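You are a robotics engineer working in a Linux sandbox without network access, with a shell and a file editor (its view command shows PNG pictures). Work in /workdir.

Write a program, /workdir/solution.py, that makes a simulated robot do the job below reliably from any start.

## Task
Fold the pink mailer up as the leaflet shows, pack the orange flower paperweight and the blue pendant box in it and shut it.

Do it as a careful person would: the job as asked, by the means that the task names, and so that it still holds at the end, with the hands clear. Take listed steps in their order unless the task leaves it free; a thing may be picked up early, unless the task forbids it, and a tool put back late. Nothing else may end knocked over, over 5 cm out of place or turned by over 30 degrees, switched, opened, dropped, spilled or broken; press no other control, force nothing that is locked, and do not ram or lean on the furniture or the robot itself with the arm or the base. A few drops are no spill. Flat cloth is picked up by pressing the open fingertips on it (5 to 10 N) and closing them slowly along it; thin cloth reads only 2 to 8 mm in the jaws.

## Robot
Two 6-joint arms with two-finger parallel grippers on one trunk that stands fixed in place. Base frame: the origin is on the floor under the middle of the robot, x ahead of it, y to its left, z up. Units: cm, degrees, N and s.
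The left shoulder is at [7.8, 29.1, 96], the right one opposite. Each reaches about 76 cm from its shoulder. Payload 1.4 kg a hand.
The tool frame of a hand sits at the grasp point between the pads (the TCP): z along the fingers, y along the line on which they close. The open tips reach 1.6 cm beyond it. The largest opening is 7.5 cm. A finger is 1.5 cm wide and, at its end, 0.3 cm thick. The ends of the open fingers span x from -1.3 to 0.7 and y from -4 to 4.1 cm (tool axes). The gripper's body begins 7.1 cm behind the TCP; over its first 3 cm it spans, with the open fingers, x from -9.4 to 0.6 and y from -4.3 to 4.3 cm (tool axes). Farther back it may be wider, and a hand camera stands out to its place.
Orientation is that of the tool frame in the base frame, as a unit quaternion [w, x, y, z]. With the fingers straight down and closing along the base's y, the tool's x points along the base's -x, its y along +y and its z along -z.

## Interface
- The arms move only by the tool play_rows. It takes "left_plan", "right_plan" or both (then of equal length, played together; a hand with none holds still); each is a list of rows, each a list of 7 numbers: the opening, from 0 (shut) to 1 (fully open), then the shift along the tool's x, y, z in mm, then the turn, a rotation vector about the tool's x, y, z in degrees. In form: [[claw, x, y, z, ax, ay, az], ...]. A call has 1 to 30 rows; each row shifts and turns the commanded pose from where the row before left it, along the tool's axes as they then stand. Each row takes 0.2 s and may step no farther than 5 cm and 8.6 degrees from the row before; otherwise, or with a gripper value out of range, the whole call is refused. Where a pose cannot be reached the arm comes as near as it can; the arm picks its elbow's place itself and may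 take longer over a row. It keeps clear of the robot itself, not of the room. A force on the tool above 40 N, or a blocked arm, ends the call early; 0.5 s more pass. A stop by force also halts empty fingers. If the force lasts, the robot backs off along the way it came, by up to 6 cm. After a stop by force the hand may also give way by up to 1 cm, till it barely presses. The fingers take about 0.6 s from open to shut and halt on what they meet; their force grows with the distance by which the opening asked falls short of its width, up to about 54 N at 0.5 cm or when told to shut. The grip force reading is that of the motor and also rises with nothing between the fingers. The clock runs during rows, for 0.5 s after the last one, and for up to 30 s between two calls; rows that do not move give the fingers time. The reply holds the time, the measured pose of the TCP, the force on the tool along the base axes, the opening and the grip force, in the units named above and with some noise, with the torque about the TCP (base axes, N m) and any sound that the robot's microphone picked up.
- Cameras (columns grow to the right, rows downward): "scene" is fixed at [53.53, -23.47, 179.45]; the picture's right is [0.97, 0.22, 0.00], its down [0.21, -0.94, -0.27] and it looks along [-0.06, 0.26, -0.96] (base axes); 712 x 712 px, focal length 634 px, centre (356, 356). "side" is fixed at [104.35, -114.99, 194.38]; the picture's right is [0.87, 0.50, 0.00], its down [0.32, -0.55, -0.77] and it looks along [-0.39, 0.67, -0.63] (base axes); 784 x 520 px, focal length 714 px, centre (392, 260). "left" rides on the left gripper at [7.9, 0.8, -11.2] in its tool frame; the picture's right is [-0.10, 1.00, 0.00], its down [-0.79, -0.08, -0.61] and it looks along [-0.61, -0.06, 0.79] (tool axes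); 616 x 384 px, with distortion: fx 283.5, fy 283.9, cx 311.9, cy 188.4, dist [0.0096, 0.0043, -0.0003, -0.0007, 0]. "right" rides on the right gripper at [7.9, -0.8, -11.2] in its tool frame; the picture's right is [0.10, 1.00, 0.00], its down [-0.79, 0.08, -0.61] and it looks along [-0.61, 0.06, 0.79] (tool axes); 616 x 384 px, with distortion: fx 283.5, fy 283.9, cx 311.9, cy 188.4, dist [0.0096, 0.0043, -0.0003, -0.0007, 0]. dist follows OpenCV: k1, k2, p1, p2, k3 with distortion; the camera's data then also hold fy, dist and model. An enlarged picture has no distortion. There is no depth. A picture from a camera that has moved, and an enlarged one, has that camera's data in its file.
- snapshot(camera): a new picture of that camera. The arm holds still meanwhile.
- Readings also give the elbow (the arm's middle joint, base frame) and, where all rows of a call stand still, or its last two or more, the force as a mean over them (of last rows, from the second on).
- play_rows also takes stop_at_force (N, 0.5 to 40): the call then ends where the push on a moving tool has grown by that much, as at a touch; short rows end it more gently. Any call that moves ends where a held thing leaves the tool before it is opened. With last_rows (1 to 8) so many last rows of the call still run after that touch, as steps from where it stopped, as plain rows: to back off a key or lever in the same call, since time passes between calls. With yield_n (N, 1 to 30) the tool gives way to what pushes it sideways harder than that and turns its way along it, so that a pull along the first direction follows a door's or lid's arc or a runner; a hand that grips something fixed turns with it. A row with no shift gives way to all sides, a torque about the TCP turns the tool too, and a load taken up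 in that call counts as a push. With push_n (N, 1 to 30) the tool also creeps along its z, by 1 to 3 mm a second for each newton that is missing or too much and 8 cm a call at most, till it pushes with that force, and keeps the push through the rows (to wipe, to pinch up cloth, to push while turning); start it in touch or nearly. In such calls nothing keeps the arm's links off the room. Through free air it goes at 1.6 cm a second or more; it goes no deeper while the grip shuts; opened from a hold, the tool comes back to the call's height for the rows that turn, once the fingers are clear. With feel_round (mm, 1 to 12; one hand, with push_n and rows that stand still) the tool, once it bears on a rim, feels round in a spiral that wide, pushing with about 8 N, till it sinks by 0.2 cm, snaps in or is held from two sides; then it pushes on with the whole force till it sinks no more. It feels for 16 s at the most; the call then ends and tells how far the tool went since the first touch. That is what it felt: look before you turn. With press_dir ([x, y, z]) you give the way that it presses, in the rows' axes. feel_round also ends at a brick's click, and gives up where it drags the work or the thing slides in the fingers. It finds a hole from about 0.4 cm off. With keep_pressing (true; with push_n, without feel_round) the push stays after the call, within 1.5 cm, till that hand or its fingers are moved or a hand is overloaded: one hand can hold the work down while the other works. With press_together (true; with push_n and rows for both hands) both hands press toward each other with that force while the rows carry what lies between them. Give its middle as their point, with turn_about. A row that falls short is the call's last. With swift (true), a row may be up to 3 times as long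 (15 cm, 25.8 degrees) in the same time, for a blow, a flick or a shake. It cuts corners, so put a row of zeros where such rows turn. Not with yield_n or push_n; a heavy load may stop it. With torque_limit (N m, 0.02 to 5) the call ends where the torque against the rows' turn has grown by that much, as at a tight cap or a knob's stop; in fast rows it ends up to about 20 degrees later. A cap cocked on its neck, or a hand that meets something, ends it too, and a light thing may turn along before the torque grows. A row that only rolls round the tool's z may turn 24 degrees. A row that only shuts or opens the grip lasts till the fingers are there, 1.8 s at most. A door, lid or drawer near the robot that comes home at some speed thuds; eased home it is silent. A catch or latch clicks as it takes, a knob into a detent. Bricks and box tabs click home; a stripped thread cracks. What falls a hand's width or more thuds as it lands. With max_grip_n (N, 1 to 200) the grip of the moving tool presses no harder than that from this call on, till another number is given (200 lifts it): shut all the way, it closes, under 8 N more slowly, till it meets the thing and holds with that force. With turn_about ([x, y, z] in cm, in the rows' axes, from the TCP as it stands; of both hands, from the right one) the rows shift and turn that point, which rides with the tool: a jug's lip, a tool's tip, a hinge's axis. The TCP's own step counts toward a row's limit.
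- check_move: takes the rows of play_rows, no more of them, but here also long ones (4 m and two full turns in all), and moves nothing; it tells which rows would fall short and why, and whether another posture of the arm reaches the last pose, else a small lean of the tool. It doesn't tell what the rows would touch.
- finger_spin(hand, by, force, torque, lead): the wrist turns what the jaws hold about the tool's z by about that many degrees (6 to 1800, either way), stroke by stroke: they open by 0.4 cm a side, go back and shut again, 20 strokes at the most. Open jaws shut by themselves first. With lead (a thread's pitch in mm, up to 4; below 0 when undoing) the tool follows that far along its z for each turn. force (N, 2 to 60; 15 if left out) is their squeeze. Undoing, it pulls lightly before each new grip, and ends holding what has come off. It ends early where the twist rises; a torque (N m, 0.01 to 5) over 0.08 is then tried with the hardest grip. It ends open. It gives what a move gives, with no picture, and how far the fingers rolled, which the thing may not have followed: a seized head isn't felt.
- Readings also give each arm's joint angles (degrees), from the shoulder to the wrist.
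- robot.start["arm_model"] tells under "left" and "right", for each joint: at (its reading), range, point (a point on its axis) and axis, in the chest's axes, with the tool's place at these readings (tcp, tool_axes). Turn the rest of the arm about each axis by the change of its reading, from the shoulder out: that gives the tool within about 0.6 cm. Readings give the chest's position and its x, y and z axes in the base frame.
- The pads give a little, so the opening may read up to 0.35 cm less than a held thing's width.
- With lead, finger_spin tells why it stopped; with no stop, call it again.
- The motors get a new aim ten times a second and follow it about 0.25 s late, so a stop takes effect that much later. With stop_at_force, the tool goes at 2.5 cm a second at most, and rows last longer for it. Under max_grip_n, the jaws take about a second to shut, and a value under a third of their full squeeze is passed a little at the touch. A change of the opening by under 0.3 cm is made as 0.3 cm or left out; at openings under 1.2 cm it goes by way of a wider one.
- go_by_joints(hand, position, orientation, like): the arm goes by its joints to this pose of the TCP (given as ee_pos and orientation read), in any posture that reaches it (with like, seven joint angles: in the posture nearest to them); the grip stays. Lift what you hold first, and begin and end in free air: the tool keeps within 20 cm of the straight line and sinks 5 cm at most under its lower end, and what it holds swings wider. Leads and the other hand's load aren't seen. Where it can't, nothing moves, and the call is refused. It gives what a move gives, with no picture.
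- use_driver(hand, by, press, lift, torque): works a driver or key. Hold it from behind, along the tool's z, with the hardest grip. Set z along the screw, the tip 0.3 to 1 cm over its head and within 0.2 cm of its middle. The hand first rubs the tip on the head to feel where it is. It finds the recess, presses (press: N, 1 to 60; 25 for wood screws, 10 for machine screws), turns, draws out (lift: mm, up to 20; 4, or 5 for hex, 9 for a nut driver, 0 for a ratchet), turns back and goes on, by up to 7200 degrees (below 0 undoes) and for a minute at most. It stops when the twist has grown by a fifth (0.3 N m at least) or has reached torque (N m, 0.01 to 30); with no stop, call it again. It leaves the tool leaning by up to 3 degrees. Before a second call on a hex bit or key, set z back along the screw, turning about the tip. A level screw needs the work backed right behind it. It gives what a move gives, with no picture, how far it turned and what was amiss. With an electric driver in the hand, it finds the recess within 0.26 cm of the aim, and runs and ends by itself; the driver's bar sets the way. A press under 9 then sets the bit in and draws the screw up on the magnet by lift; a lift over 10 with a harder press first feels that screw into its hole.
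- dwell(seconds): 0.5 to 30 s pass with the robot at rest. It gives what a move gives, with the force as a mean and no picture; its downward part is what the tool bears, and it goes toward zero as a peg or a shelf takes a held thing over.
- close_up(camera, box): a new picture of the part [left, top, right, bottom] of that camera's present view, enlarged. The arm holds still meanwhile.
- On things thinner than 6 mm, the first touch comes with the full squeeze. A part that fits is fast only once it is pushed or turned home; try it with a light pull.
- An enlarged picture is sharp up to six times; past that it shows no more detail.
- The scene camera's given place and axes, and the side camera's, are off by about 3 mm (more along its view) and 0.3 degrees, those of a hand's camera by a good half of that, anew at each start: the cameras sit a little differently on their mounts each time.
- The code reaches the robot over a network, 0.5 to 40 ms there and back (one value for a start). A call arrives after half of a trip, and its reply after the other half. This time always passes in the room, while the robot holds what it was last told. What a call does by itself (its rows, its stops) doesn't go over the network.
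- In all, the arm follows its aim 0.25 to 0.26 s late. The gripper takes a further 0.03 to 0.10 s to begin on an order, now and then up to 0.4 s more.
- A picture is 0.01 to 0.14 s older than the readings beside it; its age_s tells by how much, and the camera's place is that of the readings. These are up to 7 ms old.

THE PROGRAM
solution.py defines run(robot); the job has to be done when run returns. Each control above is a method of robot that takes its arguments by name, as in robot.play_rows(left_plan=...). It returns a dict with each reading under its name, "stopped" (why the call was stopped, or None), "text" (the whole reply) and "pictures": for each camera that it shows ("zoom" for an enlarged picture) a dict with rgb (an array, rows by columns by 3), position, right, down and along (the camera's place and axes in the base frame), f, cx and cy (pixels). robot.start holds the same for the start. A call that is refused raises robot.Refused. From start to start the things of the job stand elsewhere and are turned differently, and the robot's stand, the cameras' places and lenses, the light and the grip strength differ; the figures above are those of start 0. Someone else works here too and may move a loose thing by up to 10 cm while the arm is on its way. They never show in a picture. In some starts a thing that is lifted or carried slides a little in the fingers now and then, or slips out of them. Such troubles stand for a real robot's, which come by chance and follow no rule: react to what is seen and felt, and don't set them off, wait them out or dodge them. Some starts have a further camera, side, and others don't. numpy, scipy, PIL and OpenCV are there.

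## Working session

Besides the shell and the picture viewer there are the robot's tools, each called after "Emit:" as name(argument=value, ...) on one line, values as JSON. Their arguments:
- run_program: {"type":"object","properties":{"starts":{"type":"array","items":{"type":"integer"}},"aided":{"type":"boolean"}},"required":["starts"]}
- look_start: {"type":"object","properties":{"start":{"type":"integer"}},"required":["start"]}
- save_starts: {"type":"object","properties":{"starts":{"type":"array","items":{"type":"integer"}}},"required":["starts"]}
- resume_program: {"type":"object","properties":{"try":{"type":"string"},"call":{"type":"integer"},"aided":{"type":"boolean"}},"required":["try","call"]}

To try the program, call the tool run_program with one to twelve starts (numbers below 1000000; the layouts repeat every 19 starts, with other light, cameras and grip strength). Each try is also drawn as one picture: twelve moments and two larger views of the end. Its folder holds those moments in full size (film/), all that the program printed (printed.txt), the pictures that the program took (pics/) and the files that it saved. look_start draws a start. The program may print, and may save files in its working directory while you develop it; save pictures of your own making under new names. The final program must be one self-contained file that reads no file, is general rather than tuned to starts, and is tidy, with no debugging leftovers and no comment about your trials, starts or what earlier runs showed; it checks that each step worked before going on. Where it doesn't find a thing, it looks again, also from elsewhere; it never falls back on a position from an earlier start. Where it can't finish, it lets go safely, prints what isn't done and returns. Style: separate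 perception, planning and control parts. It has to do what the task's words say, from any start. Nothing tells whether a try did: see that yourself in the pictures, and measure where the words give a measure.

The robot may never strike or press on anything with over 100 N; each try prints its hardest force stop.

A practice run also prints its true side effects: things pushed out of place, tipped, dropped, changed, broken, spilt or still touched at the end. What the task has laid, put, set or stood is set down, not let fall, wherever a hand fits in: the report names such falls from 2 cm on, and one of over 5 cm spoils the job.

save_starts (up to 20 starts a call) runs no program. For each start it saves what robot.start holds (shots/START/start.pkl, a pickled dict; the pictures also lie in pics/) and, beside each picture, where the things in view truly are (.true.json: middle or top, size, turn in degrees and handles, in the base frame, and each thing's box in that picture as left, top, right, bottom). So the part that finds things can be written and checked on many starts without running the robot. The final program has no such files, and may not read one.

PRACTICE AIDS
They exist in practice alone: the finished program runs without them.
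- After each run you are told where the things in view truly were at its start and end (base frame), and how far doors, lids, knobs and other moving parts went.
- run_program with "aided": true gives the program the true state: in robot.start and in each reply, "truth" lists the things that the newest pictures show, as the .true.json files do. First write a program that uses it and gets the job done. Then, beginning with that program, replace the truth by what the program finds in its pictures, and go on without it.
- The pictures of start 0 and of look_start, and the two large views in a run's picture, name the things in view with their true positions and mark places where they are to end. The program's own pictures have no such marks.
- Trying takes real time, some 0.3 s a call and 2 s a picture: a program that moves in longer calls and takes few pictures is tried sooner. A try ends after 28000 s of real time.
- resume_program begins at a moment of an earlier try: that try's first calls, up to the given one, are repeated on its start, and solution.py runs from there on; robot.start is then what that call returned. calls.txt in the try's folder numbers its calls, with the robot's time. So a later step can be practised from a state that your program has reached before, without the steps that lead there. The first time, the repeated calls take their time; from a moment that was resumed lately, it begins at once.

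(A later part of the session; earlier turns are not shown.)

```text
TRUE [ 43.   13.3 -83. ] FW=91 BW=90 L=1 TF=81 RFE=89 RBE=89 ROW=90 RWT=82 RIW=97 RLW=90 LFE=89 LBE=89 LOW=90 LWT=88 LIW=92 LLW=92 | err [-0.63  0.09 -0.25] RWT=7 LWT=3 LIW=7
MARK 702  stage 8 t 0 real 2629
STEP tip the lid call 702
  plan left 7
   in_place [0.01 0.02 0.07] 0.93 133
LOOK [ 41.98  12.79 -83.37] FW=92 BW=91 L=30 TF=84 RFE=92 RBE=90 ROW=90 RWT=89 RIW=99 RLW=90 LFE=88 LBE=88 LOW=90 LWT=91 LIW=99 LLW=92 cpu 6.3
TRUE [ 42.6  12.6 -83. ] FW=90 BW=91 L=30 TF=82 RFE=89 RBE=89 ROW=90 RWT=82 RIW=97 RLW=90 LFE=89 LBE=89 LOW=90 LWT=88 LIW=92 LLW=92 | err [-0.62  0.19 -0.37] RWT=7 LWT=3 LIW=7
MARK 718  stage 8 t 0 real 2705
STEP shut the lid call 718
  plan left 0
   in_place [0.   0.02 0.1 ] 0.87 57
LOOK [ 42.58  13.07 -83.97] FW=90 BW=91 L=92 TF=84 RFE=85 RBE=90 ROW=90 RWT=89 RIW=99 RLW=73 LFE=88 LBE=88 LOW=90 LWT=91 LIW=99 LLW=66 cpu 13.9
TRUE [ 43.2  12.9 -84. ] FW=89 BW=91 L=90 TF=89 RFE=89 RBE=89 ROW=90 RWT=82 RIW=97 RLW=90 LFE=89 LBE=89 LOW=90 LWT=88 LIW=92 LLW=92 | err [-0.62  0.17  0.03] TF=-6 RFE=-5 RWT=7 RLW=-16 LWT=3 LIW=8 LLW=-26
MARK 743  stage 8 t 0 real 2785

start 97: the program ran to its end; ended at 1577 s after 805 calls; force stops 0; side effects: none; picture: runs/104_start97/film.png
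truly, at the start (base frame, cm): pink mailer middle [32.1, 16.1, 74.1], turned -15.0 degrees; orange flower paperweight middle [55.0, -10.1, 76.2], turned -26.0 degrees; pink mailer inside top [32.2, 16.5, 74.3], turned -15.0 degrees; blue pendant box middle [59.6, -0.7, 76.1], turned -21.0 degrees; pink mailer back wall middle [34.1, 23.7, 74.1], turned to -0.0 degrees (shut 90.0, open 0.0); pink mailer right back ear middle [44.4, 20.8, 74.1], turned to 0.0 degrees (shut 90.0, open 0.0); pink mailer lid middle [36.1, 31.0, 74.1], turned to -0.0 degrees (shut 90.0, open 0.0); pink mailer right outer wall middle [43.2, 13.2, 74.1], turned to -0.0 degrees (shut 90.0, open 0.0); pink mailer left back ear middle [23.7, 26.3, 74.1], turned to 0.0 degrees (shut 90.0, open 0.0); pink mailer front wall middle [30.1, 8.6, 74.1], turned to 0.0 degrees (shut 90.0, open 0.0); pink mailer left outer wall middle [21.0, 19.0, 74.1], turned to -0.0 degrees (shut 90.0, open 0.0); pink mailer right lid wing middle [45.4, 28.7, 74.1], turned to 0.0 degrees (shut 90.0, open 0.0); pink mailer right wall top middle [46.1, 12.4, 74.1], turned to -0.0 degrees (shut 90.0, open 0.0); pink mailer left lid wing middle [26.8, 33.6, 74.1], turned to 0.0 degrees (shut 90.0, open 0.0); pink mailer right front ear middle [40.5, 6.0, 74.1], turned to -0.0 degrees (shut 90.0, open 0.0); pink mailer left wall top middle [18.1, 19.8, 74.1], turned to -0.0 degrees (shut 90.0, open 0.0)
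truly, at the end (base frame, cm): pink mailer middle [44.4, 11.0, 74.1], turned -80.0 degrees; orange flower paperweight middle [45.7, 7.5, 75.4], turned -5.0 degrees; pink mailer inside top [44.8, 11.0, 74.3], turned -80.0 degrees; blue pendant box middle [43.8, 14.0, 75.3], turned 101.0 degrees; pink mailer left wall top middle [42.9, 19.4, 79.5], turned to 80.0 degrees (shut 90.0, open 0.0); pink mailer left front ear middle [40.0, 18.9, 76.7], turned to 89.4 degrees (shut 90.0, open 0.0); pink mailer left outer wall middle [42.9, 19.7, 76.8], turned to 89.6 degrees (shut 90.0, open 0.0); pink mailer left lid wing middle [43.1, 18.6, 77.3], turned to 88.8 degrees (shut 90.0, open 0.0); pink mailer left inner wall middle [43.0, 19.0, 77.0], turned to 99.1 degrees (shut 90.0, open 0.0); pink mailer left back ear middle [45.8, 19.8, 76.6], turned to 89.5 degrees (shut 90.0, open 0.0); pink mailer lid middle [44.4, 11.0, 79.2], turned to 91.3 degrees (shut 90.0, open 0.0); pink mailer front wall middle [39.3, 10.1, 76.8], turned to 89.3 degrees (shut 90.0, open 0.0); pink mailer tuck flap middle [39.6, 10.1, 76.7], turned to 88.2 degrees (shut 90.0, open 0.0); pink mailer back wall middle [49.4, 11.8, 76.8], turned to 91.1 degrees (shut 90.0, open 0.0); mailer leaflet middle [64.2, 37.7, 87.3], turned -50.0 degrees; pink mailer right wall top middle [45.8, 2.6, 79.5], turned to 80.0 degrees (shut 90.0, open 0.0)
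truly, parts that move: pink mailer back wall turns from 90 (shut) to 0 (open) degrees: -0 at the start, -0 to 91.4 on the way, 91.1 at the end; pink mailer right back ear turns from 90 (shut) to 0 (open) degrees: 0 at the start, 0 to 150.4 on the way, 89.4 at the end; pink mailer lid turns from 90 (shut) to 0 (open) degrees: -0 at the start, -2.4 to 91.5 on the way, 91.3 at the end; pink mailer right outer wall turns from 90 (shut) to 0 (open) degrees: -0 at the start, -0 to 90.7 on the way, 89.6 at the end; pink mailer left back ear turns from 90 (shut) to 0 (open) degrees: 0 at the start, 0 to 158.9 on the way, 89.5 at the end; pink mailer front wall turns from 90 (shut) to 0 (open) degrees: 0 at the start, 0 to 159.9 on the way, 89.3 at the end; pink mailer left outer wall turns from 90 (shut) to 0 (open) degrees: -0 at the start, -0.1 to 90.6 on the way, 89.6 at the end; pink mailer right lid wing turns from 90 (shut) to 0 (open) degrees: 0 at the start, -2.1 to 153.1 on the way, 91.3 at the end
., -80.]), 'right', np.float64(3.9), [array([-3.  , -5.06,  3.3 ])]) cpu 0.6
   in_place [-0.01  0.02  0.06] 0.93 85
LOOK [ 43.94  11.86 -80.17] FW=91 BW=92 RFE=92 RBE=90 ROW=90 RWT=89 RIW=99 RLW=92 LFE=88 LBE=88 LOW=90 LWT=90 LIW=100 LLW=81 cpu 3.1
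TRUE [ 44.   11.6 -80. ] FW=90 BW=90 RFE=90 RBE=90 ROW=90 RWT=80 RIW=99 RLW=91 LFE=89 LBE=90 LOW=90 LWT=80 LIW=99 LLW=80 | err [-0.06  0.26 -0.17] RWT=9 LWT=10
MARK 722  stage 8 t 0 real 2550
  plan right 21
   in_place [-0.    0.02 -0.06] 0.91 140
TEXT 732 ['the left forearm leant on something, up to 6 N']
LOOK [ 44.03  11.74 -80.26] FW=91 BW=91 TF=51 RFE=92 RBE=90 ROW=90 RWT=89 RIW=99 RLW=92 LFE=88 LBE=88 LOW=90 LWT=90 LIW=100 LLW=81 cpu 4.7
TRUE [ 44.1  11.5 -80. ] FW=90 BW=90 L=1 TF=50 RFE=90 RBE=90 ROW=90 RWT=80 RIW=99 RLW=91 LFE=89 LBE=89 LOW=90 LWT=80 LIW=99 LLW=80 | err [-0.07  0.24 -0.26] RWT=9 LWT=10
MARK 743  stage 8 t 0 real 2676
STEP fold in the tuck flap call 743
  plan left 2
   in_place [-0.    0.   -0.01] 0.94 287
LOOK [ 44.06  11.75 -80.2 ] FW=91 BW=91 TF=83 RFE=92 RBE=90 ROW=90 RWT=89 RIW=99 RLW=92 LFE=88 LBE=88 LOW=90 LWT=90 LIW=100 LLW=81 cpu 4.5
TRUE [ 44.2  11.5 -80. ] FW=90 BW=90 L=1 TF=81 RFE=90 RBE=89 ROW=90 RWT=80 RIW=99 RLW=91 LFE=89 LBE=90 LOW=90 LWT=80 LIW=99 LLW=80 | err [-0.14  0.25 -0.2 ] RWT=9 LWT=10
MARK 756  stage 8 t 0 real 2728
STEP tip the lid call 756
  plan left 8
   in_place [0.   0.01 0.03] 0.94 248
TEXT 761 ['stopped in row 22 (left hand): the held thing left the tool; the commanded pose is now the measured one']
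TEXT 769 ['stopped in row 1 (left hand): the held thing left the tool; the commanded pose is now the measured one']
LOOK [ 44.17  10.97 -81.11] FW=91 BW=92 L=32 TF=84 RFE=92 RBE=90 ROW=91 RWT=89 RIW=99 RLW=92 LFE=88 LBE=88 LOW=90 LWT=90 LIW=100 LLW=83 cpu 12.2
TRUE [ 44.3  10.7 -81. ] FW=90 BW=91 L=33 TF=81 RFE=90 RBE=89 ROW=90 RWT=80 RIW=99 RLW=91 LFE=90 LBE=90 LOW=90 LWT=80 LIW=99 LLW=88 | err [-0.13  0.27 -0.11] RWT=9 LWT=10 LLW=-5
MARK 777  stage 8 t 0 real 2810
STEP shut the lid call 777
  plan left 0
   in_place [-0.    0.02 -0.15] 0.92 103
LOOK [ 44.27  11.22 -80.18] FW=90 BW=92 L=93 TF=83 RFE=112 RBE=90 ROW=90 RWT=90 RIW=99 RLW=72 LFE=88 LBE=88 LOW=90 LWT=90 LIW=100 LLW=66 cpu 15.5
TRUE [ 44.4  11.  -80. ] FW=89 BW=91 L=91 TF=88 RFE=89 RBE=89 ROW=90 RWT=80 RIW=99 RLW=91 LFE=89 LBE=90 LOW=90 LWT=80 LIW=99 LLW=89 | err [-0.13  0.22 -0.18] TF=-5 RFE=22 RWT=10 RLW=-19 LWT=10 LLW=-23
MARK 805  stage 8 t 0 real 2901

start 98: the program ran to its end; ended at 1749 s after 874 calls; force stops 0; side effects: none; picture: runs/104_start98/film.png
truly, at the start (base frame, cm): pink mailer middle [41.2, 17.9, 74.1], turned -63.0 degrees; orange flower paperweight middle [43.4, -19.4, 76.2], turned -81.0 degrees; pink mailer inside top [41.6, 18.1, 74.3], turned -63.0 degrees; blue pendant box middle [53.8, -17.8, 76.1], turned -76.0 degrees; pink mailer front wall middle [34.3, 14.3, 74.1], turned to 0.0 degrees (shut 90.0, open 0.0); pink mailer left front ear middle [29.5, 23.9, 74.1], turned to -0.0 degrees (shut 90.0, open 0.0); pink mailer left outer wall middle [35.9, 28.1, 74.1], turned to -0.0 degrees (shut 90.0, open 0.0); pink mailer left wall top middle [34.6, 30.8, 74.1], turned to -0.0 degrees (shut 90.0, open 0.0); pink mailer right front ear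 middle [39.3, 4.9, 74.1], turned to -0.0 degrees (shut 90.0, open 0.0); pink mailer left inner wall middle [33.2, 33.4, 74.1], turned to -0.0 degrees (shut 90.0, open 0.0); pink mailer right outer wall middle [46.5, 7.7, 74.1], turned to -0.0 degrees (shut 90.0, open 0.0); pink mailer back wall middle [48.1, 21.5, 74.1], turned to -0.0 degrees (shut 90.0, open 0.0); pink mailer left back ear middle [43.1, 30.9, 74.1], turned to 0.0 degrees (shut 90.0, open 0.0); pink mailer right wall top middle [47.8, 5.0, 74.1], turned to -0.0 degrees (shut 90.0, open 0.0); pink mailer right back ear middle [52.9, 11.9, 74.1], turned to 0.0 degrees (shut 90.0, open 0.0); pink mailer right inner wall middle [49.2, 2.4, 74.1], turned to -0.0 degrees (shut 90.0, open 0.0)
truly, at the end (base frame, cm): pink mailer middle [60.8, 16.5, 74.1], turned -66.0 degrees; orange flower paperweight middle [62.4, 11.6, 75.4], turned 14.0 degrees; pink mailer inside top [61.2, 16.6, 74.3], turned -66.0 degrees; blue pendant box middle [59.5, 19.1, 75.3], turned -64.0 degrees; pink mailer left lid wing middle [57.5, 23.4, 80.8], turned to 91.4 degrees (shut 90.0, open 0.0); pink mailer tuck flap middle [56.0, 14.4, 84.4], turned to 56.8 degrees (shut 90.0, open 0.0); pink mailer left wall top middle [57.3, 24.3, 79.5], turned to 82.4 degrees (shut 90.0, open 0.0); pink mailer left front ear middle [54.7, 23.1, 76.6], turned to 89.5 degrees (shut 90.0, open 0.0); purple gift board middle [49.3, -18.5, 74.5], turned -81.0 degrees; pink mailer left outer wall middle [57.2, 24.6, 76.8], turned to 89.5 degrees (shut 90.0, open 0.0); pink mailer left inner wall middle [57.5, 23.9, 77.0], turned to 96.7 degrees (shut 90.0, open 0.0); pink mailer left back ear middle [60.0, 25.4, 76.6], turned to 89.5 degrees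 (shut 90.0, open 0.0); pink mailer lid middle [61.7, 16.9, 82.4], turned to 53.2 degrees (shut 90.0, open 0.0); pink mailer front wall middle [56.1, 14.4, 76.8], turned to 90.7 degrees (shut 90.0, open 0.0)
truly, parts that move: pink mailer front wall turns from 90 (shut) to 0 (open) degrees: 0 at the start, 0 to 158.1 on the way, 90.7 at the end; pink mailer left front ear turns from 90 (shut) to 0 (open) degrees: -0 at the start, -69.1 to 155.6 on the way, 89.5 at the end; pink mailer left outer wall turns from 90 (shut) to 0 (open) degrees: -0 at the start, -0.1 to 90.6 on the way, 89.5 at the end; pink mailer left wall top turns from 90 (shut) to 0 (open) degrees: -0 at the start, -0 to 90.2 on the way, 82.4 at the end; pink mailer right front ear turns from 90 (shut) to 0 (open) degrees: -0 at the start, -69.1 to 172 on the way, 89.5 at the end; pink mailer left inner wall turns from 90 (shut) to 0 (open) degrees: -0 at the start, -0 to 109.5 on the way, 96.7 at the end; pink mailer right outer wall turns from 90 (shut) to 0 (open) degrees: -0 at the start, -0.1 to 90.8 on the way, 89.6 at the end; pink mailer back wall turns from 90 (shut) to 0 (open) degrees: -0 at the start, -0.1 to 91.5 on the way, 91.5 at the end
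 LIW=97 LLW=92 | err [-0.07  0.06  0.02] RWT=9 LWT=-6 LIW=18
MARK 839  stage 8 t 0 real 3079
STEP shut the lid call 839
   find_place [ 44  12 -80] cpu 0.5
  move to [ 44  12 -80]
   plan_move (array([ 52.47,  14.03, -73.99]), 'left', np.float64(221.9), [array([ 3.  , -5.01,  3.3 ])]) cpu 2.9
   find_place [ 44  12 -80] cpu 0.5
  move to [ 44  12 -80]
   plan_move (array([ 52.47,  14.03, -73.99]), 'left', np.float64(221.9), [array([ 3.  , -5.01,  3.3 ])]) cpu 2.9
  plan left 107
   in_place [ 0.    0.02 -0.12] 0.92 107
LOOK [ 60.74  16.51 -65.89] FW=93 BW=91 L=53 TF=58 RFE=92 RBE=89 ROW=90 RWT=89 RIW=99 RLW=92 LFE=91 LBE=88 LOW=90 LWT=77 LIW=115 LLW=93 cpu 6.5
TRUE [ 60.8  16.5 -66. ] FW=91 BW=92 L=53 TF=57 RFE=90 RBE=90 ROW=90 RWT=81 RIW=98 RLW=91 LFE=90 LBE=90 LOW=90 LWT=82 LIW=97 LLW=91 | err [-0.06  0.01  0.11] RWT=9 LWT=-5 LIW=18
MARK 868  stage 8 t 0 real 3170
STEP tip the lid call 868
   find_place [ 44  12 -80] cpu 0.6
  move to [ 44  12 -80]
   plan_move (array([ 55.16,  15.01, -70.6 ]), 'left', np.float64(222.7), [array([-3.  , -4.98,  3.3 ])]) cpu 2.6
   find_place [ 44  12 -80] cpu 0.6
  move to [ 44  12 -80]
   plan_move (array([ 55.16,  15.01, -70.6 ]), 'left', np.float64(222.7), [array([-3.  , -4.98,  3.3 ])]) cpu 2.6
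Trying to tip the lid: the arms can't get at it
LOOK [ 60.74  16.51 -65.89] FW=93 BW=91 L=53 TF=58 RFE=92 RBE=89 ROW=90 RWT=89 RIW=99 RLW=92 LFE=91 LBE=88 LOW=90 LWT=77 LIW=115 LLW=93 cpu 5.3
TRUE [ 60.8  16.5 -66. ] FW=91 BW=92 L=53 TF=57 RFE=90 RBE=90 ROW=90 RWT=81 RIW=98 RLW=91 LFE=90 LBE=90 LOW=90 LWT=82 LIW=97 LLW=91 | err [-0.06  0.01  0.11] RWT=9 LWT=-5 LIW=18
MARK 871  stage 8 t 0 real 3192
STEP tip the lid call 871
   find_place [ 44  12 -80] cpu 0.6
  move to [ 44  12 -80]
   plan_move (array([ 57.39,  15.61, -68.71]), 'left', np.float64(222.0), [array([-3.  , -4.98,  3.3 ])]) cpu 2.6
   find_place [ 44  12 -80] cpu 0.6
  move to [ 44  12 -80]
   plan_move (array([ 57.39,  15.61, -68.71]), 'left', np.float64(222.0), [array([-3.  , -4.98,  3.3 ])]) cpu 2.5
Trying to tip the lid: the arms can't get at it
LOOK [ 60.74  16.51 -65.91] FW=93 BW=91 L=53 TF=58 RFE=92 RBE=89 ROW=90 RWT=89 RIW=99 RLW=92 LFE=91 LBE=88 LOW=90 LWT=77 LIW=115 LLW=93 cpu 5.4
TRUE [ 60.8  16.5 -66. ] FW=91 BW=92 L=53 TF=57 RFE=90 RBE=90 ROW=90 RWT=81 RIW=98 RLW=91 LFE=90 LBE=90 LOW=90 LWT=82 LIW=97 LLW=91 | err [-0.06  0.01  0.09] RWT=9 LWT=-6 LIW=18
MARK 874  stage 8 t 0 real 3213
STUCK failed to tip the lid

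start 99: the program ran to its end; ended at 1775 s after 915 calls; force stops 0; side effects: none; picture: runs/104_start99/film.png
truly, at the start (base frame, cm): pink mailer middle [33.0, 10.8, 74.1], turned -62.0 degrees; orange flower paperweight middle [59.1, -12.7, 76.2], turned 30.0 degrees; pink mailer inside top [33.3, 11.0, 74.3], turned -62.0 degrees; blue pendant box middle [53.8, -3.6, 76.1], turned 35.0 degrees; pink mailer left outer wall middle [27.7, 21.0, 74.1], turned to -0.0 degrees (shut 90.0, open 0.0); pink mailer left front ear middle [21.2, 16.8, 74.1], turned to -0.0 degrees (shut 90.0, open 0.0); pink mailer left wall top middle [26.3, 23.6, 74.1], turned to -0.0 degrees (shut 90.0, open 0.0); pink mailer front wall middle [26.1, 7.2, 74.1], turned to 0.0 degrees (shut 90.0, open 0.0); pink mailer left back ear middle [34.8, 23.8, 74.1], turned to 0.0 degrees (shut 90.0, open 0.0); pink mailer back wall middle [39.9, 14.4, 74.1], turned to -0.0 degrees (shut 90.0, open 0.0); pink mailer left inner wall middle [25.0, 26.2, 74.1], turned to -0.0 degrees (shut 90.0, open 0.0); pink mailer left lid wing middle [42.3, 26.5, 74.1], turned to 0.0 degrees (shut 90.0, open 0.0); pink mailer right outer wall middle [38.3, 0.6, 74.1], turned to -0.0 degrees (shut 90.0, open 0.0); pink mailer lid middle [46.7, 17.9, 74.1], turned to -0.0 degrees (shut 90.0, open 0.0); pink mailer right front ear middle [31.2, -2.3, 74.1], turned to -0.0 degrees (shut 90.0, open 0.0); pink mailer right back ear middle [44.7, 4.8, 74.1], turned to 0.0 degrees (shut 90.0, open 0.0)
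truly, at the end (base frame, cm): pink mailer middle [38.7, 27.5, 74.1], turned -78.0 degrees; orange flower paperweight middle [39.6, 23.9, 75.4], turned 32.0 degrees; pink mailer inside top [39.1, 27.6, 74.3], turned -78.0 degrees; blue pendant box middle [37.3, 30.5, 75.3], turned 104.0 degrees; pink mailer left wall top middle [36.9, 35.9, 79.5], turned to 80.4 degrees (shut 90.0, open 0.0); pink mailer lid middle [38.8, 27.5, 79.2], turned to 91.2 degrees (shut 90.0, open 0.0); pink mailer left front ear middle [34.1, 35.2, 76.7], turned to 89.4 degrees (shut 90.0, open 0.0); pink mailer left lid wing middle [37.2, 35.0, 77.3], turned to 92.7 degrees (shut 90.0, open 0.0); pink mailer front wall middle [33.7, 26.4, 76.8], turned to 89.3 degrees (shut 90.0, open 0.0); pink mailer left inner wall middle [37.0, 35.5, 77.0], turned to 98.7 degrees (shut 90.0, open 0.0); pink mailer tuck flap middle [33.9, 26.5, 76.7], turned to 88.3 degrees (shut 90.0, open 0.0); pink mailer left outer wall middle [36.9, 36.2, 76.8], turned to 89.5 degrees (shut 90.0, open 0.0); pink mailer left back ear middle [39.7, 36.4, 76.6], turned to 89.5 degrees (shut 90.0, open 0.0); pink mailer right wall top middle [40.5, 19.2, 79.5], turned to 80.9 degrees (shut 90.0, open 0.0); pink mailer back wall middle [43.7, 28.6, 76.8], turned to 91.1 degrees (shut 90.0, open 0.0); pink mailer right lid wing middle [40.4, 20.1, 77.3], turned to 91.9 degrees (shut 90.0, open 0.0)
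truly, parts that move: pink mailer left outer wall turns from 90 (shut) to 0 (open) degrees: -0 at the start, -0.1 to 90.6 on the way, 89.5 at the end; pink mailer left front ear turns from 90 (shut) to 0 (open) degrees: -0 at the start, -54.4 to 158.7 on the way, 89.4 at the end; pink mailer left wall top turns from 90 (shut) to 0 (open) degrees: -0 at the start, -0.2 to 96.2 on the way, 80.4 at the end; pink mailer front wall turns from 90 (shut) to 0 (open) degrees: 0 at the start, 0 to 153.5 on the way, 89.3 at the end; pink mailer left back ear turns from 90 (shut) to 0 (open) degrees: 0 at the start, 0 to 149.8 on the way, 89.5 at the end; pink mailer back wall turns from 90 (shut) to 0 (open) degrees: -0 at the start, -1 to 91.5 on the way, 91.1 at the end; pink mailer left inner wall turns from 90 (shut) to 0 (open) degrees: -0 at the start, -0 to 108.2 on the way, 98.7 at the end; pink mailer left lid wing turns from 90 (shut) to 0 (open) degrees: 0 at the start, 0 to 155.7 on the way, 92.7 at the end
 FW=90 BW=90 RFE=89 RBE=89 ROW=90 RWT=81 RIW=98 RLW=92 LFE=90 LBE=89 LOW=90 LWT=80 LIW=99 LLW=93 | err [ 0.87 -0.15 -0.69] RWT=8 LWT=7
MARK 819  stage 8 t 0 real 3020
   plan_move (array([ 38.,  27., -80.]), 'right', np.float64(7.3), [array([-3.  , -5.09,  3.3 ])]) cpu 0.6
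   in_place [-0.01 -0.    0.12] 0.92 110
LOOK [ 38.09  26.88 -80.93] FW=91 BW=91 RFE=88 RBE=90 ROW=91 RWT=89 RIW=100 RLW=94 LFE=88 LBE=90 LOW=90 LWT=87 LIW=102 LLW=94 cpu 1.0
TRUE [ 37.2  27.1 -81. ] FW=90 BW=90 RFE=90 RBE=89 ROW=90 RWT=81 RIW=98 RLW=92 LFE=90 LBE=89 LOW=90 LWT=80 LIW=99 LLW=93 | err [ 0.89 -0.22  0.07] RWT=8 LWT=7
MARK 831  stage 8 t 0 real 3050
  plan right 14
   in_place [-0.   -0.    0.01] 0.95 160
LOOK [ 38.36  26.98 -80.18] FW=91 BW=91 TF=51 RFE=88 RBE=90 ROW=90 RWT=89 RIW=100 RLW=94 LFE=88 LBE=90 LOW=90 LWT=87 LIW=101 LLW=94 cpu 1.6
TRUE [ 37.4  27.2 -80. ] FW=91 BW=90 L=2 TF=50 RFE=89 RBE=89 ROW=90 RWT=81 RIW=98 RLW=92 LFE=90 LBE=89 LOW=90 LWT=80 LIW=99 LLW=93 | err [ 0.96 -0.22 -0.18] RWT=8 LWT=7
MARK 854  stage 8 t 0 real 3184
STEP fold in the tuck flap call 854
  plan left 0
   in_place [ 0.   -0.    0.13] 0.91 182
LOOK [ 38.27  26.91 -79.5 ] FW=91 BW=91 TF=83 RFE=88 RBE=90 ROW=90 RWT=89 RIW=100 RLW=93 LFE=88 LBE=90 LOW=90 LWT=87 LIW=101 LLW=93 cpu 1.4
TRUE [ 37.4  27.1 -79. ] FW=91 BW=91 L=1 TF=81 RFE=89 RBE=89 ROW=90 RWT=81 RIW=98 RLW=92 LFE=90 LBE=90 LOW=90 LWT=80 LIW=99 LLW=93 | err [ 0.87 -0.19 -0.5 ] RWT=8 LWT=7
MARK 870  stage 8 t 0 real 3237
STEP tip the lid call 870
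  plan left 10
   in_place [ 0.01 -0.01  0.02] 0.94 152
TEXT 881 ['stopped in row 1 (left hand): the held thing left the tool; the commanded pose is now the measured one']
LOOK [ 38.47  26.92 -78.06] FW=91 BW=91 L=33 TF=82 RFE=88 RBE=90 ROW=90 RWT=89 RIW=100 RLW=93 LFE=88 LBE=90 LOW=90 LWT=87 LIW=101 LLW=93 cpu 5.1
TRUE [ 37.6  27.1 -78. ] FW=91 BW=91 L=33 TF=82 RFE=90 RBE=90 ROW=90 RWT=81 RIW=98 RLW=92 LFE=90 LBE=90 LOW=90 LWT=80 LIW=99 LLW=93 | err [ 0.87 -0.18 -0.06] RWT=8 LWT=7
MARK 889  stage 8 t 0 real 3306
STEP shut the lid call 889
  plan left 0
   in_place [-0.   -0.    0.08] 0.94 105
LOOK [ 39.61  27.34 -78.24] FW=90 BW=91 L=93 TF=88 RFE=88 RBE=90 ROW=90 RWT=89 RIW=101 RLW=70 LFE=88 LBE=90 LOW=91 LWT=87 LIW=101 LLW=88 cpu 6.1
TRUE [ 38.7  27.5 -78. ] FW=89 BW=91 L=91 TF=88 RFE=89 RBE=90 ROW=90 RWT=81 RIW=98 RLW=92 LFE=89 LBE=90 LOW=90 LWT=80 LIW=99 LLW=93 | err [ 0.91 -0.16 -0.24] RWT=8 RLW=-22 LWT=6 LLW=-5
MARK 915  stage 8 t 0 real 3373
```

```bash
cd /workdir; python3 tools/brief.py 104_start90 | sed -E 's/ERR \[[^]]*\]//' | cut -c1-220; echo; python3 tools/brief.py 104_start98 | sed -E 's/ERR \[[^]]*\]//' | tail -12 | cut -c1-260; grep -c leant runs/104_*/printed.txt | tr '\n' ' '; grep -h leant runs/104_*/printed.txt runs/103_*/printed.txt
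```

```text
=> 22.6,9.7,-50 #67
lift front wall @67 mv [ 30 21 -54] (drag9.6) => 29.8,19.2,-50 #78
(drag7.9) => 30.5,20.2,-53 #88
[l2] => 31.2,20.7,-52 FW=14 #103
lift front wall @103 [l2] => 31.3,21.1,-52 FW=31 #118
front wall @118 mv [ 28 24 -38] (drag9.3) => 29.4,24.0,-40 #128
[r40] => 29.6,24.1,-40 FW=92 RFE=-29 LFE=-32 #173
raise the edge of a back ear @173 mv [ 28 27 -86] (shift6.4) => 28.0,27.2,-86 #187
[l48] => 27.7,28.4,-86 RBE=17 #202
back wall @202 mv [ 30 24 -70] (drag6.2) => 30.1,24.6,-73 #212
mv [ 30 24 -70] [r61] => 30.2,24.8,-71 RBE=31 BW=23 #249
back wall @249 [r33] => 30.3,25.0,-70 BW=32 #277
back wall @277 mv [ 36 12 -86] (shift0.1) => 36.6,12.1,-86 #291
[r14] => 36.2,12.0,-87 BW=46 #322
lift left inner wall @322 [l3] => 36.4,11.4,-86 LIW=21 #337
lift right inner wall @337 mv [ 45.23 4.74 -120.32] (drag587.0) mv [ 45.23 4.74 -120.32] (drag587.0) !!the arms can't get at it => 36.4,11.4,-86 #341
lift right inner wall @341 mv [ 45.23 4.74 -120.3 ] (drag617.3) mv [ 45.23 4.74 -120.3 ] (drag617.3) !!the arms can't get at it => 36.4,11.4,-86 #345
lift right inner wall @345 mv [ 45.23 4.74 -120.29] (drag604.3) mv [ 45.23 4.74 -120.29] (drag604.3) !!the arms can't get at it => 36.4,11.4,-86 #349
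lift right inner wall @349 mv [ 45.88 4.81 -116.77] (drag643.6) mv [ 45.88 4.81 -116.77] (drag643.6) !!the arms can't get at it => 36.4,11.4,-86 #353
lift right inner wall @353 mv [ 45.87 4.81 -116.77] (drag649.9) mv [ 45.87 4.81 -116.77] (drag649.9) !!the arms can't get at it => 36.4,11.4,-86 #357
lift right inner wall @357 mv [ 46.06 12.97 -31.79] (shift275.0) mv [ 46.06 12.97 -31.79] (shift275.0) !!the arms can't get at it => 36.4,11.4,-86 #361
 !!STUCK failed to raise the edge of the right inner wall

[r77] => 44.1,12.0,-81 TF=44  RWT+8 LIW+18 #713
tuck flap @713 [l3] => 47.1,12.2,-81 L=15 TF=69  RWT+8 LIW+18 #731
tip the lid @731 [l7] => 49.1,12.4,-78 L=38 TF=78  RWT+8 LIW+18 #744
shut the lid @744 [l0] => 49.9,12.8,-73 L=53 TF=59  TF+13 RWT+9 LIW+18 LLW-27 #776
tip the lid @776 mv [ 53.93 -0.03 -83.96] (shift205.0) mv [ 53.93 -0.03 -83.96] (shift205.0) [l75] => 55.2,13.9,-71 TF=74  RWT+9 LIW+18 #792
shut the lid @792 [l1] => 55.4,14.4,-69 TF=57  RWT+9 LIW+18 #820
tip the lid @820 mv [ 53.93 -0.03 -83.96] (shift204.8) mv [ 53.93 -0.03 -83.96] (shift204.8) [l70] => 61.0,16.0,-68 TF=72  RWT+9 LIW+18 #836
tip the lid @836 mv [ 44 12 -80] (shift222.2) mv [ 44 12 -80] (shift222.2) !!the arms can't get at it => 61.0,16.0,-68   RWT+9 LIW+18 #839
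shut the lid @839 mv [ 44 12 -80] (shift221.9) mv [ 44 12 -80] (shift221.9) [l107] => 60.8,16.5,-66 TF=57  RWT+9 LIW+18 #868
tip the lid @868 mv [ 44 12 -80] (shift222.7) mv [ 44 12 -80] (shift222.7) !!the arms can't get at it => 60.8,16.5,-66   RWT+9 LIW+18 #871
tip the lid @871 mv [ 44 12 -80] (shift222.0) mv [ 44 12 -80] (shift222.0) !!the arms can't get at it => 60.8,16.5,-66   RWT+9 LIW+18 #874
 !!STUCK failed to tip the lid
runs/104_start88/printed.txt:0 runs/104_start89/printed.txt:1 runs/104_start90/printed.txt:0 runs/104_start91/printed.txt:0 runs/104_start92/printed.txt:0 runs/104_start93/printed.txt:5 runs/104_start94/printed.txt:0 runs/104_start95/printed.txt:0 runs/104_start96/printed.txt:0 runs/104_start97/printed.txt:1 runs/104_start98/printed.txt:0 runs/104_start99/printed.txt:0 TEXT 763 ['the left forearm leant on something, up to 7 N']
TEXT 469 ['the right forearm leant on something, up to 7 N']
TEXT 470 ['the right forearm leant on something, up to 7 N']
TEXT 471 ['the right forearm leant on something, up to 7 N']
TEXT 472 ['the right forearm leant on something, up to 4 N']
TEXT 727 ['the left forearm leant on something, up to 5 N']
TEXT 732 ['the left forearm leant on something, up to 6 N']
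```

```bash
cd /workdir && sed -n 1,115p src/e_move.py; sed -n '/def plan_turn(/,$p' src/e_steps.py
```

```text
# ============================================================================ planning: looking, moving the mailer, packing

HAND_CAMERA, HAND_SIGHT = np.array([7.9, 0, -11.2]) - TIP, np.array([-0.38, 0, 0.92])  # the sight line passes above the fingers
PRESS_SPOTS = {"base": (0, 0), LID: (0, 15.5), FRONT: (0, -7.7), "left outer wall": (-11.5, 0), "right outer wall": (11.5, 0),
               "left inner wall": (-17, 0), "right inner wall": (17, 0)}
SEATS = {BOX: (-2.9, 0.3), WEIGHT: (3.3, 0.3)}
DRAG_PRESS = 8
CARRYING = 7.2  # the height of a carried thing's foot


def plan_viewpoint(scene, hand, target, distance):
    """A pose from which a hand's camera looks steeply down on a point."""
    place = lambda R: target - R @ (HAND_CAMERA + distance * HAND_SIGHT)
    liking = lambda R: (angle_between(R @ HAND_SIGHT, -Z) / 6) ** 2
    return plan_alone(scene, hand, [Station(place, liking, FULL_GAP)])


def plan_tour(scene, hand, count=7):
    """Poses, as unlike each other as can be, from which a hand's camera sees the flat blank."""
    R = ATTITUDES[angle_between(ATTITUDES @ HAND_SIGHT, -Z) < 48]
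    tips = scene.mailer.at(0, 3) + np.random.default_rng(0).uniform(-5, 5, (len(R), 3)) * [1, 1, 0] - R @ (HAND_CAMERA + 28 * HAND_SIGHT)
    q, spare = inverse(hand, tips, R)
    room = scene.clearance(arm_balls(hand, q, FULL_GAP), other=RESTING[OTHER[hand]])
    q = q[(spare > 9) & (room > 2.5) & (tips[:, 2] > TABLE + 8)]
    postures = [REST]
    while len(postures) <= min(count, len(q)):
        postures.append(q[np.linalg.norm(q[:, None] - postures, axis=-1).min(1).argmax()])
    return [Pose(*forward(hand, posture), FULL_GAP) for posture in sorted(postures[1:], key=lambda posture: -posture[5])]


def stride(a, b):
    """How far the mailer's parts go between two places."""
    return np.linalg.norm((np.asarray(a) - b) * [1, 1, 0.3], axis=-1)


def plan_leg(scene, goal, longest):
    """Places that lead the mailer part of the way to a goal, round the other things."""
    start = scene.mailer.place
    goal = np.r_[goal[:2], start[2] + wrap(goal[2] - start[2])]
    via, chance = (start + goal) / 2, np.random.default_rng(0)
    for spread in ([6, 7, 18], [2, 2, 8]):
        vias = via + np.r_[[[0, 0, 0]], chance.normal(0, spread, (160, 3))]
        paths = np.r_[np.linspace(start, vias, 7)[:-1], np.linspace(vias, goal, 7)]
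        room = scene.room_for(paths)
        need = np.minimum(np.minimum(room[0] + 0.4 * stride(paths, start), room[-1] + 0.4 * stride(paths, goal)), 2)
        gone = np.cumsum(np.r_[np.zeros((1, len(vias))), stride(paths[1:], paths[:-1])], 0)
        best = (gone[-1] + 6 * np.maximum(need - room, 0).sum(0) - 30 * np.minimum(room.min(0), 0) + np.maximum(30 - paths[6, :, 0], 0)).argmin()
        via = vias[best]
    length = gone[-1, best] / np.ceil(gone[-1, best] / longest)
    return np.array([np.interp(np.linspace(0, length, 5), gone[:, best], values) for values in paths[:, best].T]).T


def plan_drag(scene, places):
    """Both hands press on parts of the mailer that lie flat, well apart, and slide it through places."""
    states, courses = [scene.mailer.put(place) for place in places], {hand: [] for hand in SIDE}
    for panel, spot in PRESS_SPOTS.items():
        points = np.array([state.at(*spot, CARD) for state in states])
        if scene.table.distance(points).max() < -2 and scene.mailer.on(panel, *spot)[2] < TABLE + 1.3:
            stations = [Station(on_face(points[0], Z, 2.5), upright(35), touching=tuple(PANELS))]
            stations += [Station(on_face(point, Z), upright(70), 0, state, tuple(PANELS), steady=3).straining(-DRAG_PRESS * Z) for point, state in zip(points, states)]
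            for hand in SIDE:
                course = Course(scene, hand, stations, keep=200)
                courses[hand].append((course.best(None, REST), course, np.array(spot)))
    pairs = []
    for (left_cost, left_poses, left_balls), _, left_spot in courses["left"]:
        for (right_cost, *_), course, right_spot in courses["right"]:
            span = np.linalg.norm(left_spot - right_spot)
            if span > 14 and (states[2].at(*left_spot) - states[2].at(*right_spot))[1] > 0:
                pairs.append((left_cost + 200 / span, right_cost, left_poses, left_balls, course))
    plans = [Plan(np.inf, "left", [])]
    for cost, right_cost, poses, balls, course in sorted(pairs, key=lambda pair: pair[0] + pair[1]):
        if cost + right_cost < cheapest(plans).cost:
            right_cost, right_poses, _ = course.best(balls, REST)
            plans.append(Plan(cost + right_cost, "left", poses, hold_poses=right_poses))
    return cheapest(plans)


def plan_shift(scene, places):
    """One hand takes the mailer through places by its front wall."""
    mailer, plans = scene.mailer, []
    for u in (-3, 3):
        hold = pinching(mailer, FRONT, [(u, -8.3)], [])[0]
        stations = hold.stations + [Station(state.on(FRONT, u, -8.3), whichever, CARD, state, (FRONT,), steady=30, turned=turn(Z, state.yaw - mailer.yaw))
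                                    for state in map(mailer.put, places[1:])]
        plans += [plan_alone(scene, hand, stations, hold.attitudes) for hand in SIDE]
    return cheapest(plans)


def plan_pull_out(scene):
    """One hand stops the leaflet, whose stand rests on the blank, while the other slides the blank from under it."""
    mailer, leaflet = scene.mailer, scene.things["leaflet"]
    rim, (along, inward, up) = rim_points(mailer, slice(None))[0], leaflet.axes.T
    foot, away = leaflet.centre - leaflet.axes @ (leaflet.half * [0, 1, 1]), -np.cross(Z, along)
    caught = rim[leaflet.distance(rim + Z).argmin()]
    ways = turn(Z, np.arange(-45, 46, 15)) @ away
    places = mailer.place + (max((foot - caught) @ away, 0) + 4) * ways / (ways @ away)[:, None]
    end = places[(np.minimum(scene.without("leaflet").room_for(places), 1.5) + 2 * ways @ away).argmax()]
    holds = []
    for beside, height in ((0, 4), (0, 9), (6, 6), (-6, 6)):
        point = foot + along * np.clip((caught - foot) @ along + beside, -19, 19) + height * up
        holds.append(Hold([Station(on_face(point, -inward, gap), whichever, touching=("leaflet",), steady=30) for gap in (3, 0.1)], press=0))
    states, plans = [mailer.put(place) for place in np.linspace(mailer.place, end, 3)], []
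    for (rank, spot), hand in product(enumerate([(0, 0), (6, 0), (-6, 0), (11.5, 0), (-11.5, 0)]), SIDE):
        stations = [Station(on_face(state.at(*spot, CARD), Z, height), upright(60), PRESS_GAP, state, tuple(PANELS), -press * Z, 30)
                    for state, height, press in [(mailer, 2.5, 0)] + [(state, 0, 2 * DRAG_PRESS) for state in states]]
        plans.append(plan_with_help(scene, hand, stations, holds, LEVEL_JAWS))
        plans[-1].cost, plans[-1].end = plans[-1].cost + 3 * rank, end
        if plans[-1].cost < EASY:
            break
    return cheapest(plans)


def plan_move(scene, goal):
def plan_turn(scene, hand, panel, spot, leans, top):
    """The jaws pinch a standing flap and turn it about its crease."""
    mailer = scene.mailer
    axes = mailer.frames()[panel][1]
    attitudes = swung(with_jaws(axes[:, 2], -axes @ PANELS[panel][2]), axes[:, 2], leans)
    point, touching = mailer.on(panel, *spot), (panel,)
    stations = [Station(lambda R: point - 4.5 * R[..., 2], whichever, 3.5, touching=touching), Station(point, whichever, 3.5, touching=touching, steady=50)]
    angles = fold_angles(mailer.folds[panel], top, 19)[1:]
    for state in [mailer.folded({panel: angle}) for angle in angles]:
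        stations.append(Station(state.on(panel, *spot), upright(150), CARD, state, touching, steady=50, turned=state.frames()[panel][1] @ axes.T))
    plan = plan_with_help(scene, hand, stations, holding_tray(mailer, OTHER[hand], [stations[-1].mailer]), attitudes)
    plan.panel, plan.angles = panel, angles
    return plan


def plan_turn_wing(scene, wing, top):
    s = outward(wing)
    return plan_turn(scene, wing.split()[0], wing, (s * (WING_U + 2.7), 16.3), s * np.arange(45, 81, 5), top)


def plan_turn_tuck_flap(scene, top):
    return cheapest(plan_turn(scene, hand, TUCK, (outward(hand) * 4.5, TUCK_V + 2.3), -outward(hand) * np.arange(0, 91, 10), top) for hand in SIDE)


def astride_lid(mailer, flap, stroke):
    """Stations at which one finger is behind the lid and the other before it, on a flap.

    The stroke lists (u, v, the lid's fold, the flap's fold, the fingers' room before and behind the lid, their push).
    """
    stations = []
    for u, v, lid, fold, ahead, behind, push in stroke:
        state, turned = mailer.folded({LID: lid, flap: fold}), turn(mailer.way(1, 0), lid - mailer.folds[LID])
        stations.append(Station(state.on(LID, u, v, (ahead - behind) / 2), upright(70), ahead + behind, state, (flap, LID, TUCK), push, 50, turned))
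    return stations


def along_lid(mailer, leans):
    axes = mailer.frames()[LID][1]
    return swung(with_jaws(axes[:, 2], -axes[:, 1]), axes[:, 2], leans)


def plan_squeeze_wing(scene, wing):
    """The jaws wipe a half folded wing toward the lid and shut on both."""
    mailer, s, hand = scene.mailer, outward(wing), wing.split()[0]
    inward, start = mailer.way(-s, 0), mailer.folds[wing]
    stations = astride_lid(mailer, wing, [(s * u, v, mailer.folds[LID], fold, ahead, behind, force * inward) for u, v, fold, ahead, behind, force in (
        (13.5, 18.5, start, 2.4, 1.6, 0), (12.2, 16.3, start, 2.4, 1.6, 0), (8.4, 16.3, 90, 2.4, 1.1, 3), (6.6, 16.3, 122, 2.6, 0.6, 3.5),
        (5.1, 16.3, 135, 2.7, 0.4, 3), (5.1, 16.3, 150, 2.1, 0.15, 1), (5.1, 16.3, 90, 5.2, 2.3, 0), (11, 22, 90, 5.2, 2.3, 0))])
    attitudes = along_lid(mailer, s * np.arange(-55, -14, 5))
    leading = np.maximum(-attitudes[..., 2] @ inward, -(attitudes[..., 2] * cos(40) + attitudes[..., 0] * sin(40)) @ inward)
    plan = plan_with_help(scene, hand, stations, holding_tray(mailer, OTHER[hand], [stations[3].mailer]), attitudes[leading < 0.1])
    plan.shut, plan.held = 5, 5
    return plan


def plan_squeeze_tuck_flap(scene, tipped=None):
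    """The jaws wipe the half folded tuck flap toward the lid and shut on both; then they may tip the lid forward."""
    mailer = scene.mailer
    lid = rest = mailer.folds[LID]
    along = -mailer.frames()[LID][1][:, 1]
    slanting = np.interp(mailer.folds[TUCK], (45, 70), (0.9, 2.3))  # keeps the finger from missing a steep flap's edge
    stroke = [(0, TUCK_V + above, lid, fold, ahead, behind, force * along) for above, fold, ahead, behind, force in (
        (5, mailer.folds[TUCK], slanting, 5.5 - slanting, 0), (1.8, 62, 2.3, 3.2, 2), (0.1, 92, 2.9, 2.6, 5), (-1.5, 118, 2.9, 2, 5),
        (-2.8, 130, 3.0, 0.6, 5), (-4, 136, 3.3, 0.3, 3), (-4, 136, 3.3, 0.2, 2))]
    if tipped:
        stroke += [(0, TUCK_V - 4, angle, 136, 3.3, 0.2, -3 * Z) for angle in np.linspace(lid, tipped, 5)[1:]]
        rest = max(SPRING_BACK * tipped, lid)
    held = len(stroke) - 1
    stroke += [(0, TUCK_V + above, rest, fold, ahead, behind, NO_LOAD) for above, fold, ahead, behind in (
        (-4, 136, 3.3, 0.2), (-3.3, 90, 5.4, 1.1), (2, 84, 5.4, 1.1))]
    plan = cheapest(plan_alone(scene, hand, astride_lid(mailer, TUCK, stroke), along_lid(mailer, range(-35, 36, 5))) for hand in SIDE)
    plan.shut, plan.held = 6, held
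    return plan


def plan_shut(scene):
    """One fingertip presses the lid down while the other keeps the tuck flap in, till that is behind the front wall."""
    mailer, across = scene.mailer, scene.mailer.way(1, 0)
    start, stations = mailer.folds[LID], []
    stroke = [(start, 0, 7.4, 5, 0), (start, 0, 7.4, 0, 0)]
    if start < 77:
        tucking = (50, 0, 7.4, 2), (50, 0, 5.5, 2), (51, 0, 4.3, 3), (52, 1, 3.3, 3), (64, 10, 3.4, 4), (77, 15, 3.6, 5)
        least_lean, least_gap = np.interp(start, (52, 64, 77), (0, 10, 15)), np.interp(start, (52, 77), (3.3, 3.6))
        stroke += [(angle, max(lean, least_lean), max(gap, least_gap), 0, force) for angle, lean, gap, force in tucking]
    for angle, lean, gap, above, force in stroke + [(82, 5, 4.6, 0, 5), (90, -3, 4.7, 0, 6), (90, -3, 7.4, 4, 0)]:
        state, turned = mailer.folded({LID: max(angle, start)}), turn(across, lean)
        place = state.on(LID, 0, TUCK_V - 3.7, -CARD / 2) + turned @ mailer.way(0, -gap / 2) + above * Z
        stations.append(Station(place, upright(70), gap, state, (LID, TUCK, FRONT), -force * Z, 50, turned))
    stations[-2] = stations[-2].straining(-13 * Z)
    attitudes = swung(with_jaws(mailer.way(0, 1), -Z), mailer.way(0, 1), range(-24, 25, 6))
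    return cheapest(plan_alone(scene, hand, stations, attitudes) for hand in SIDE)
```

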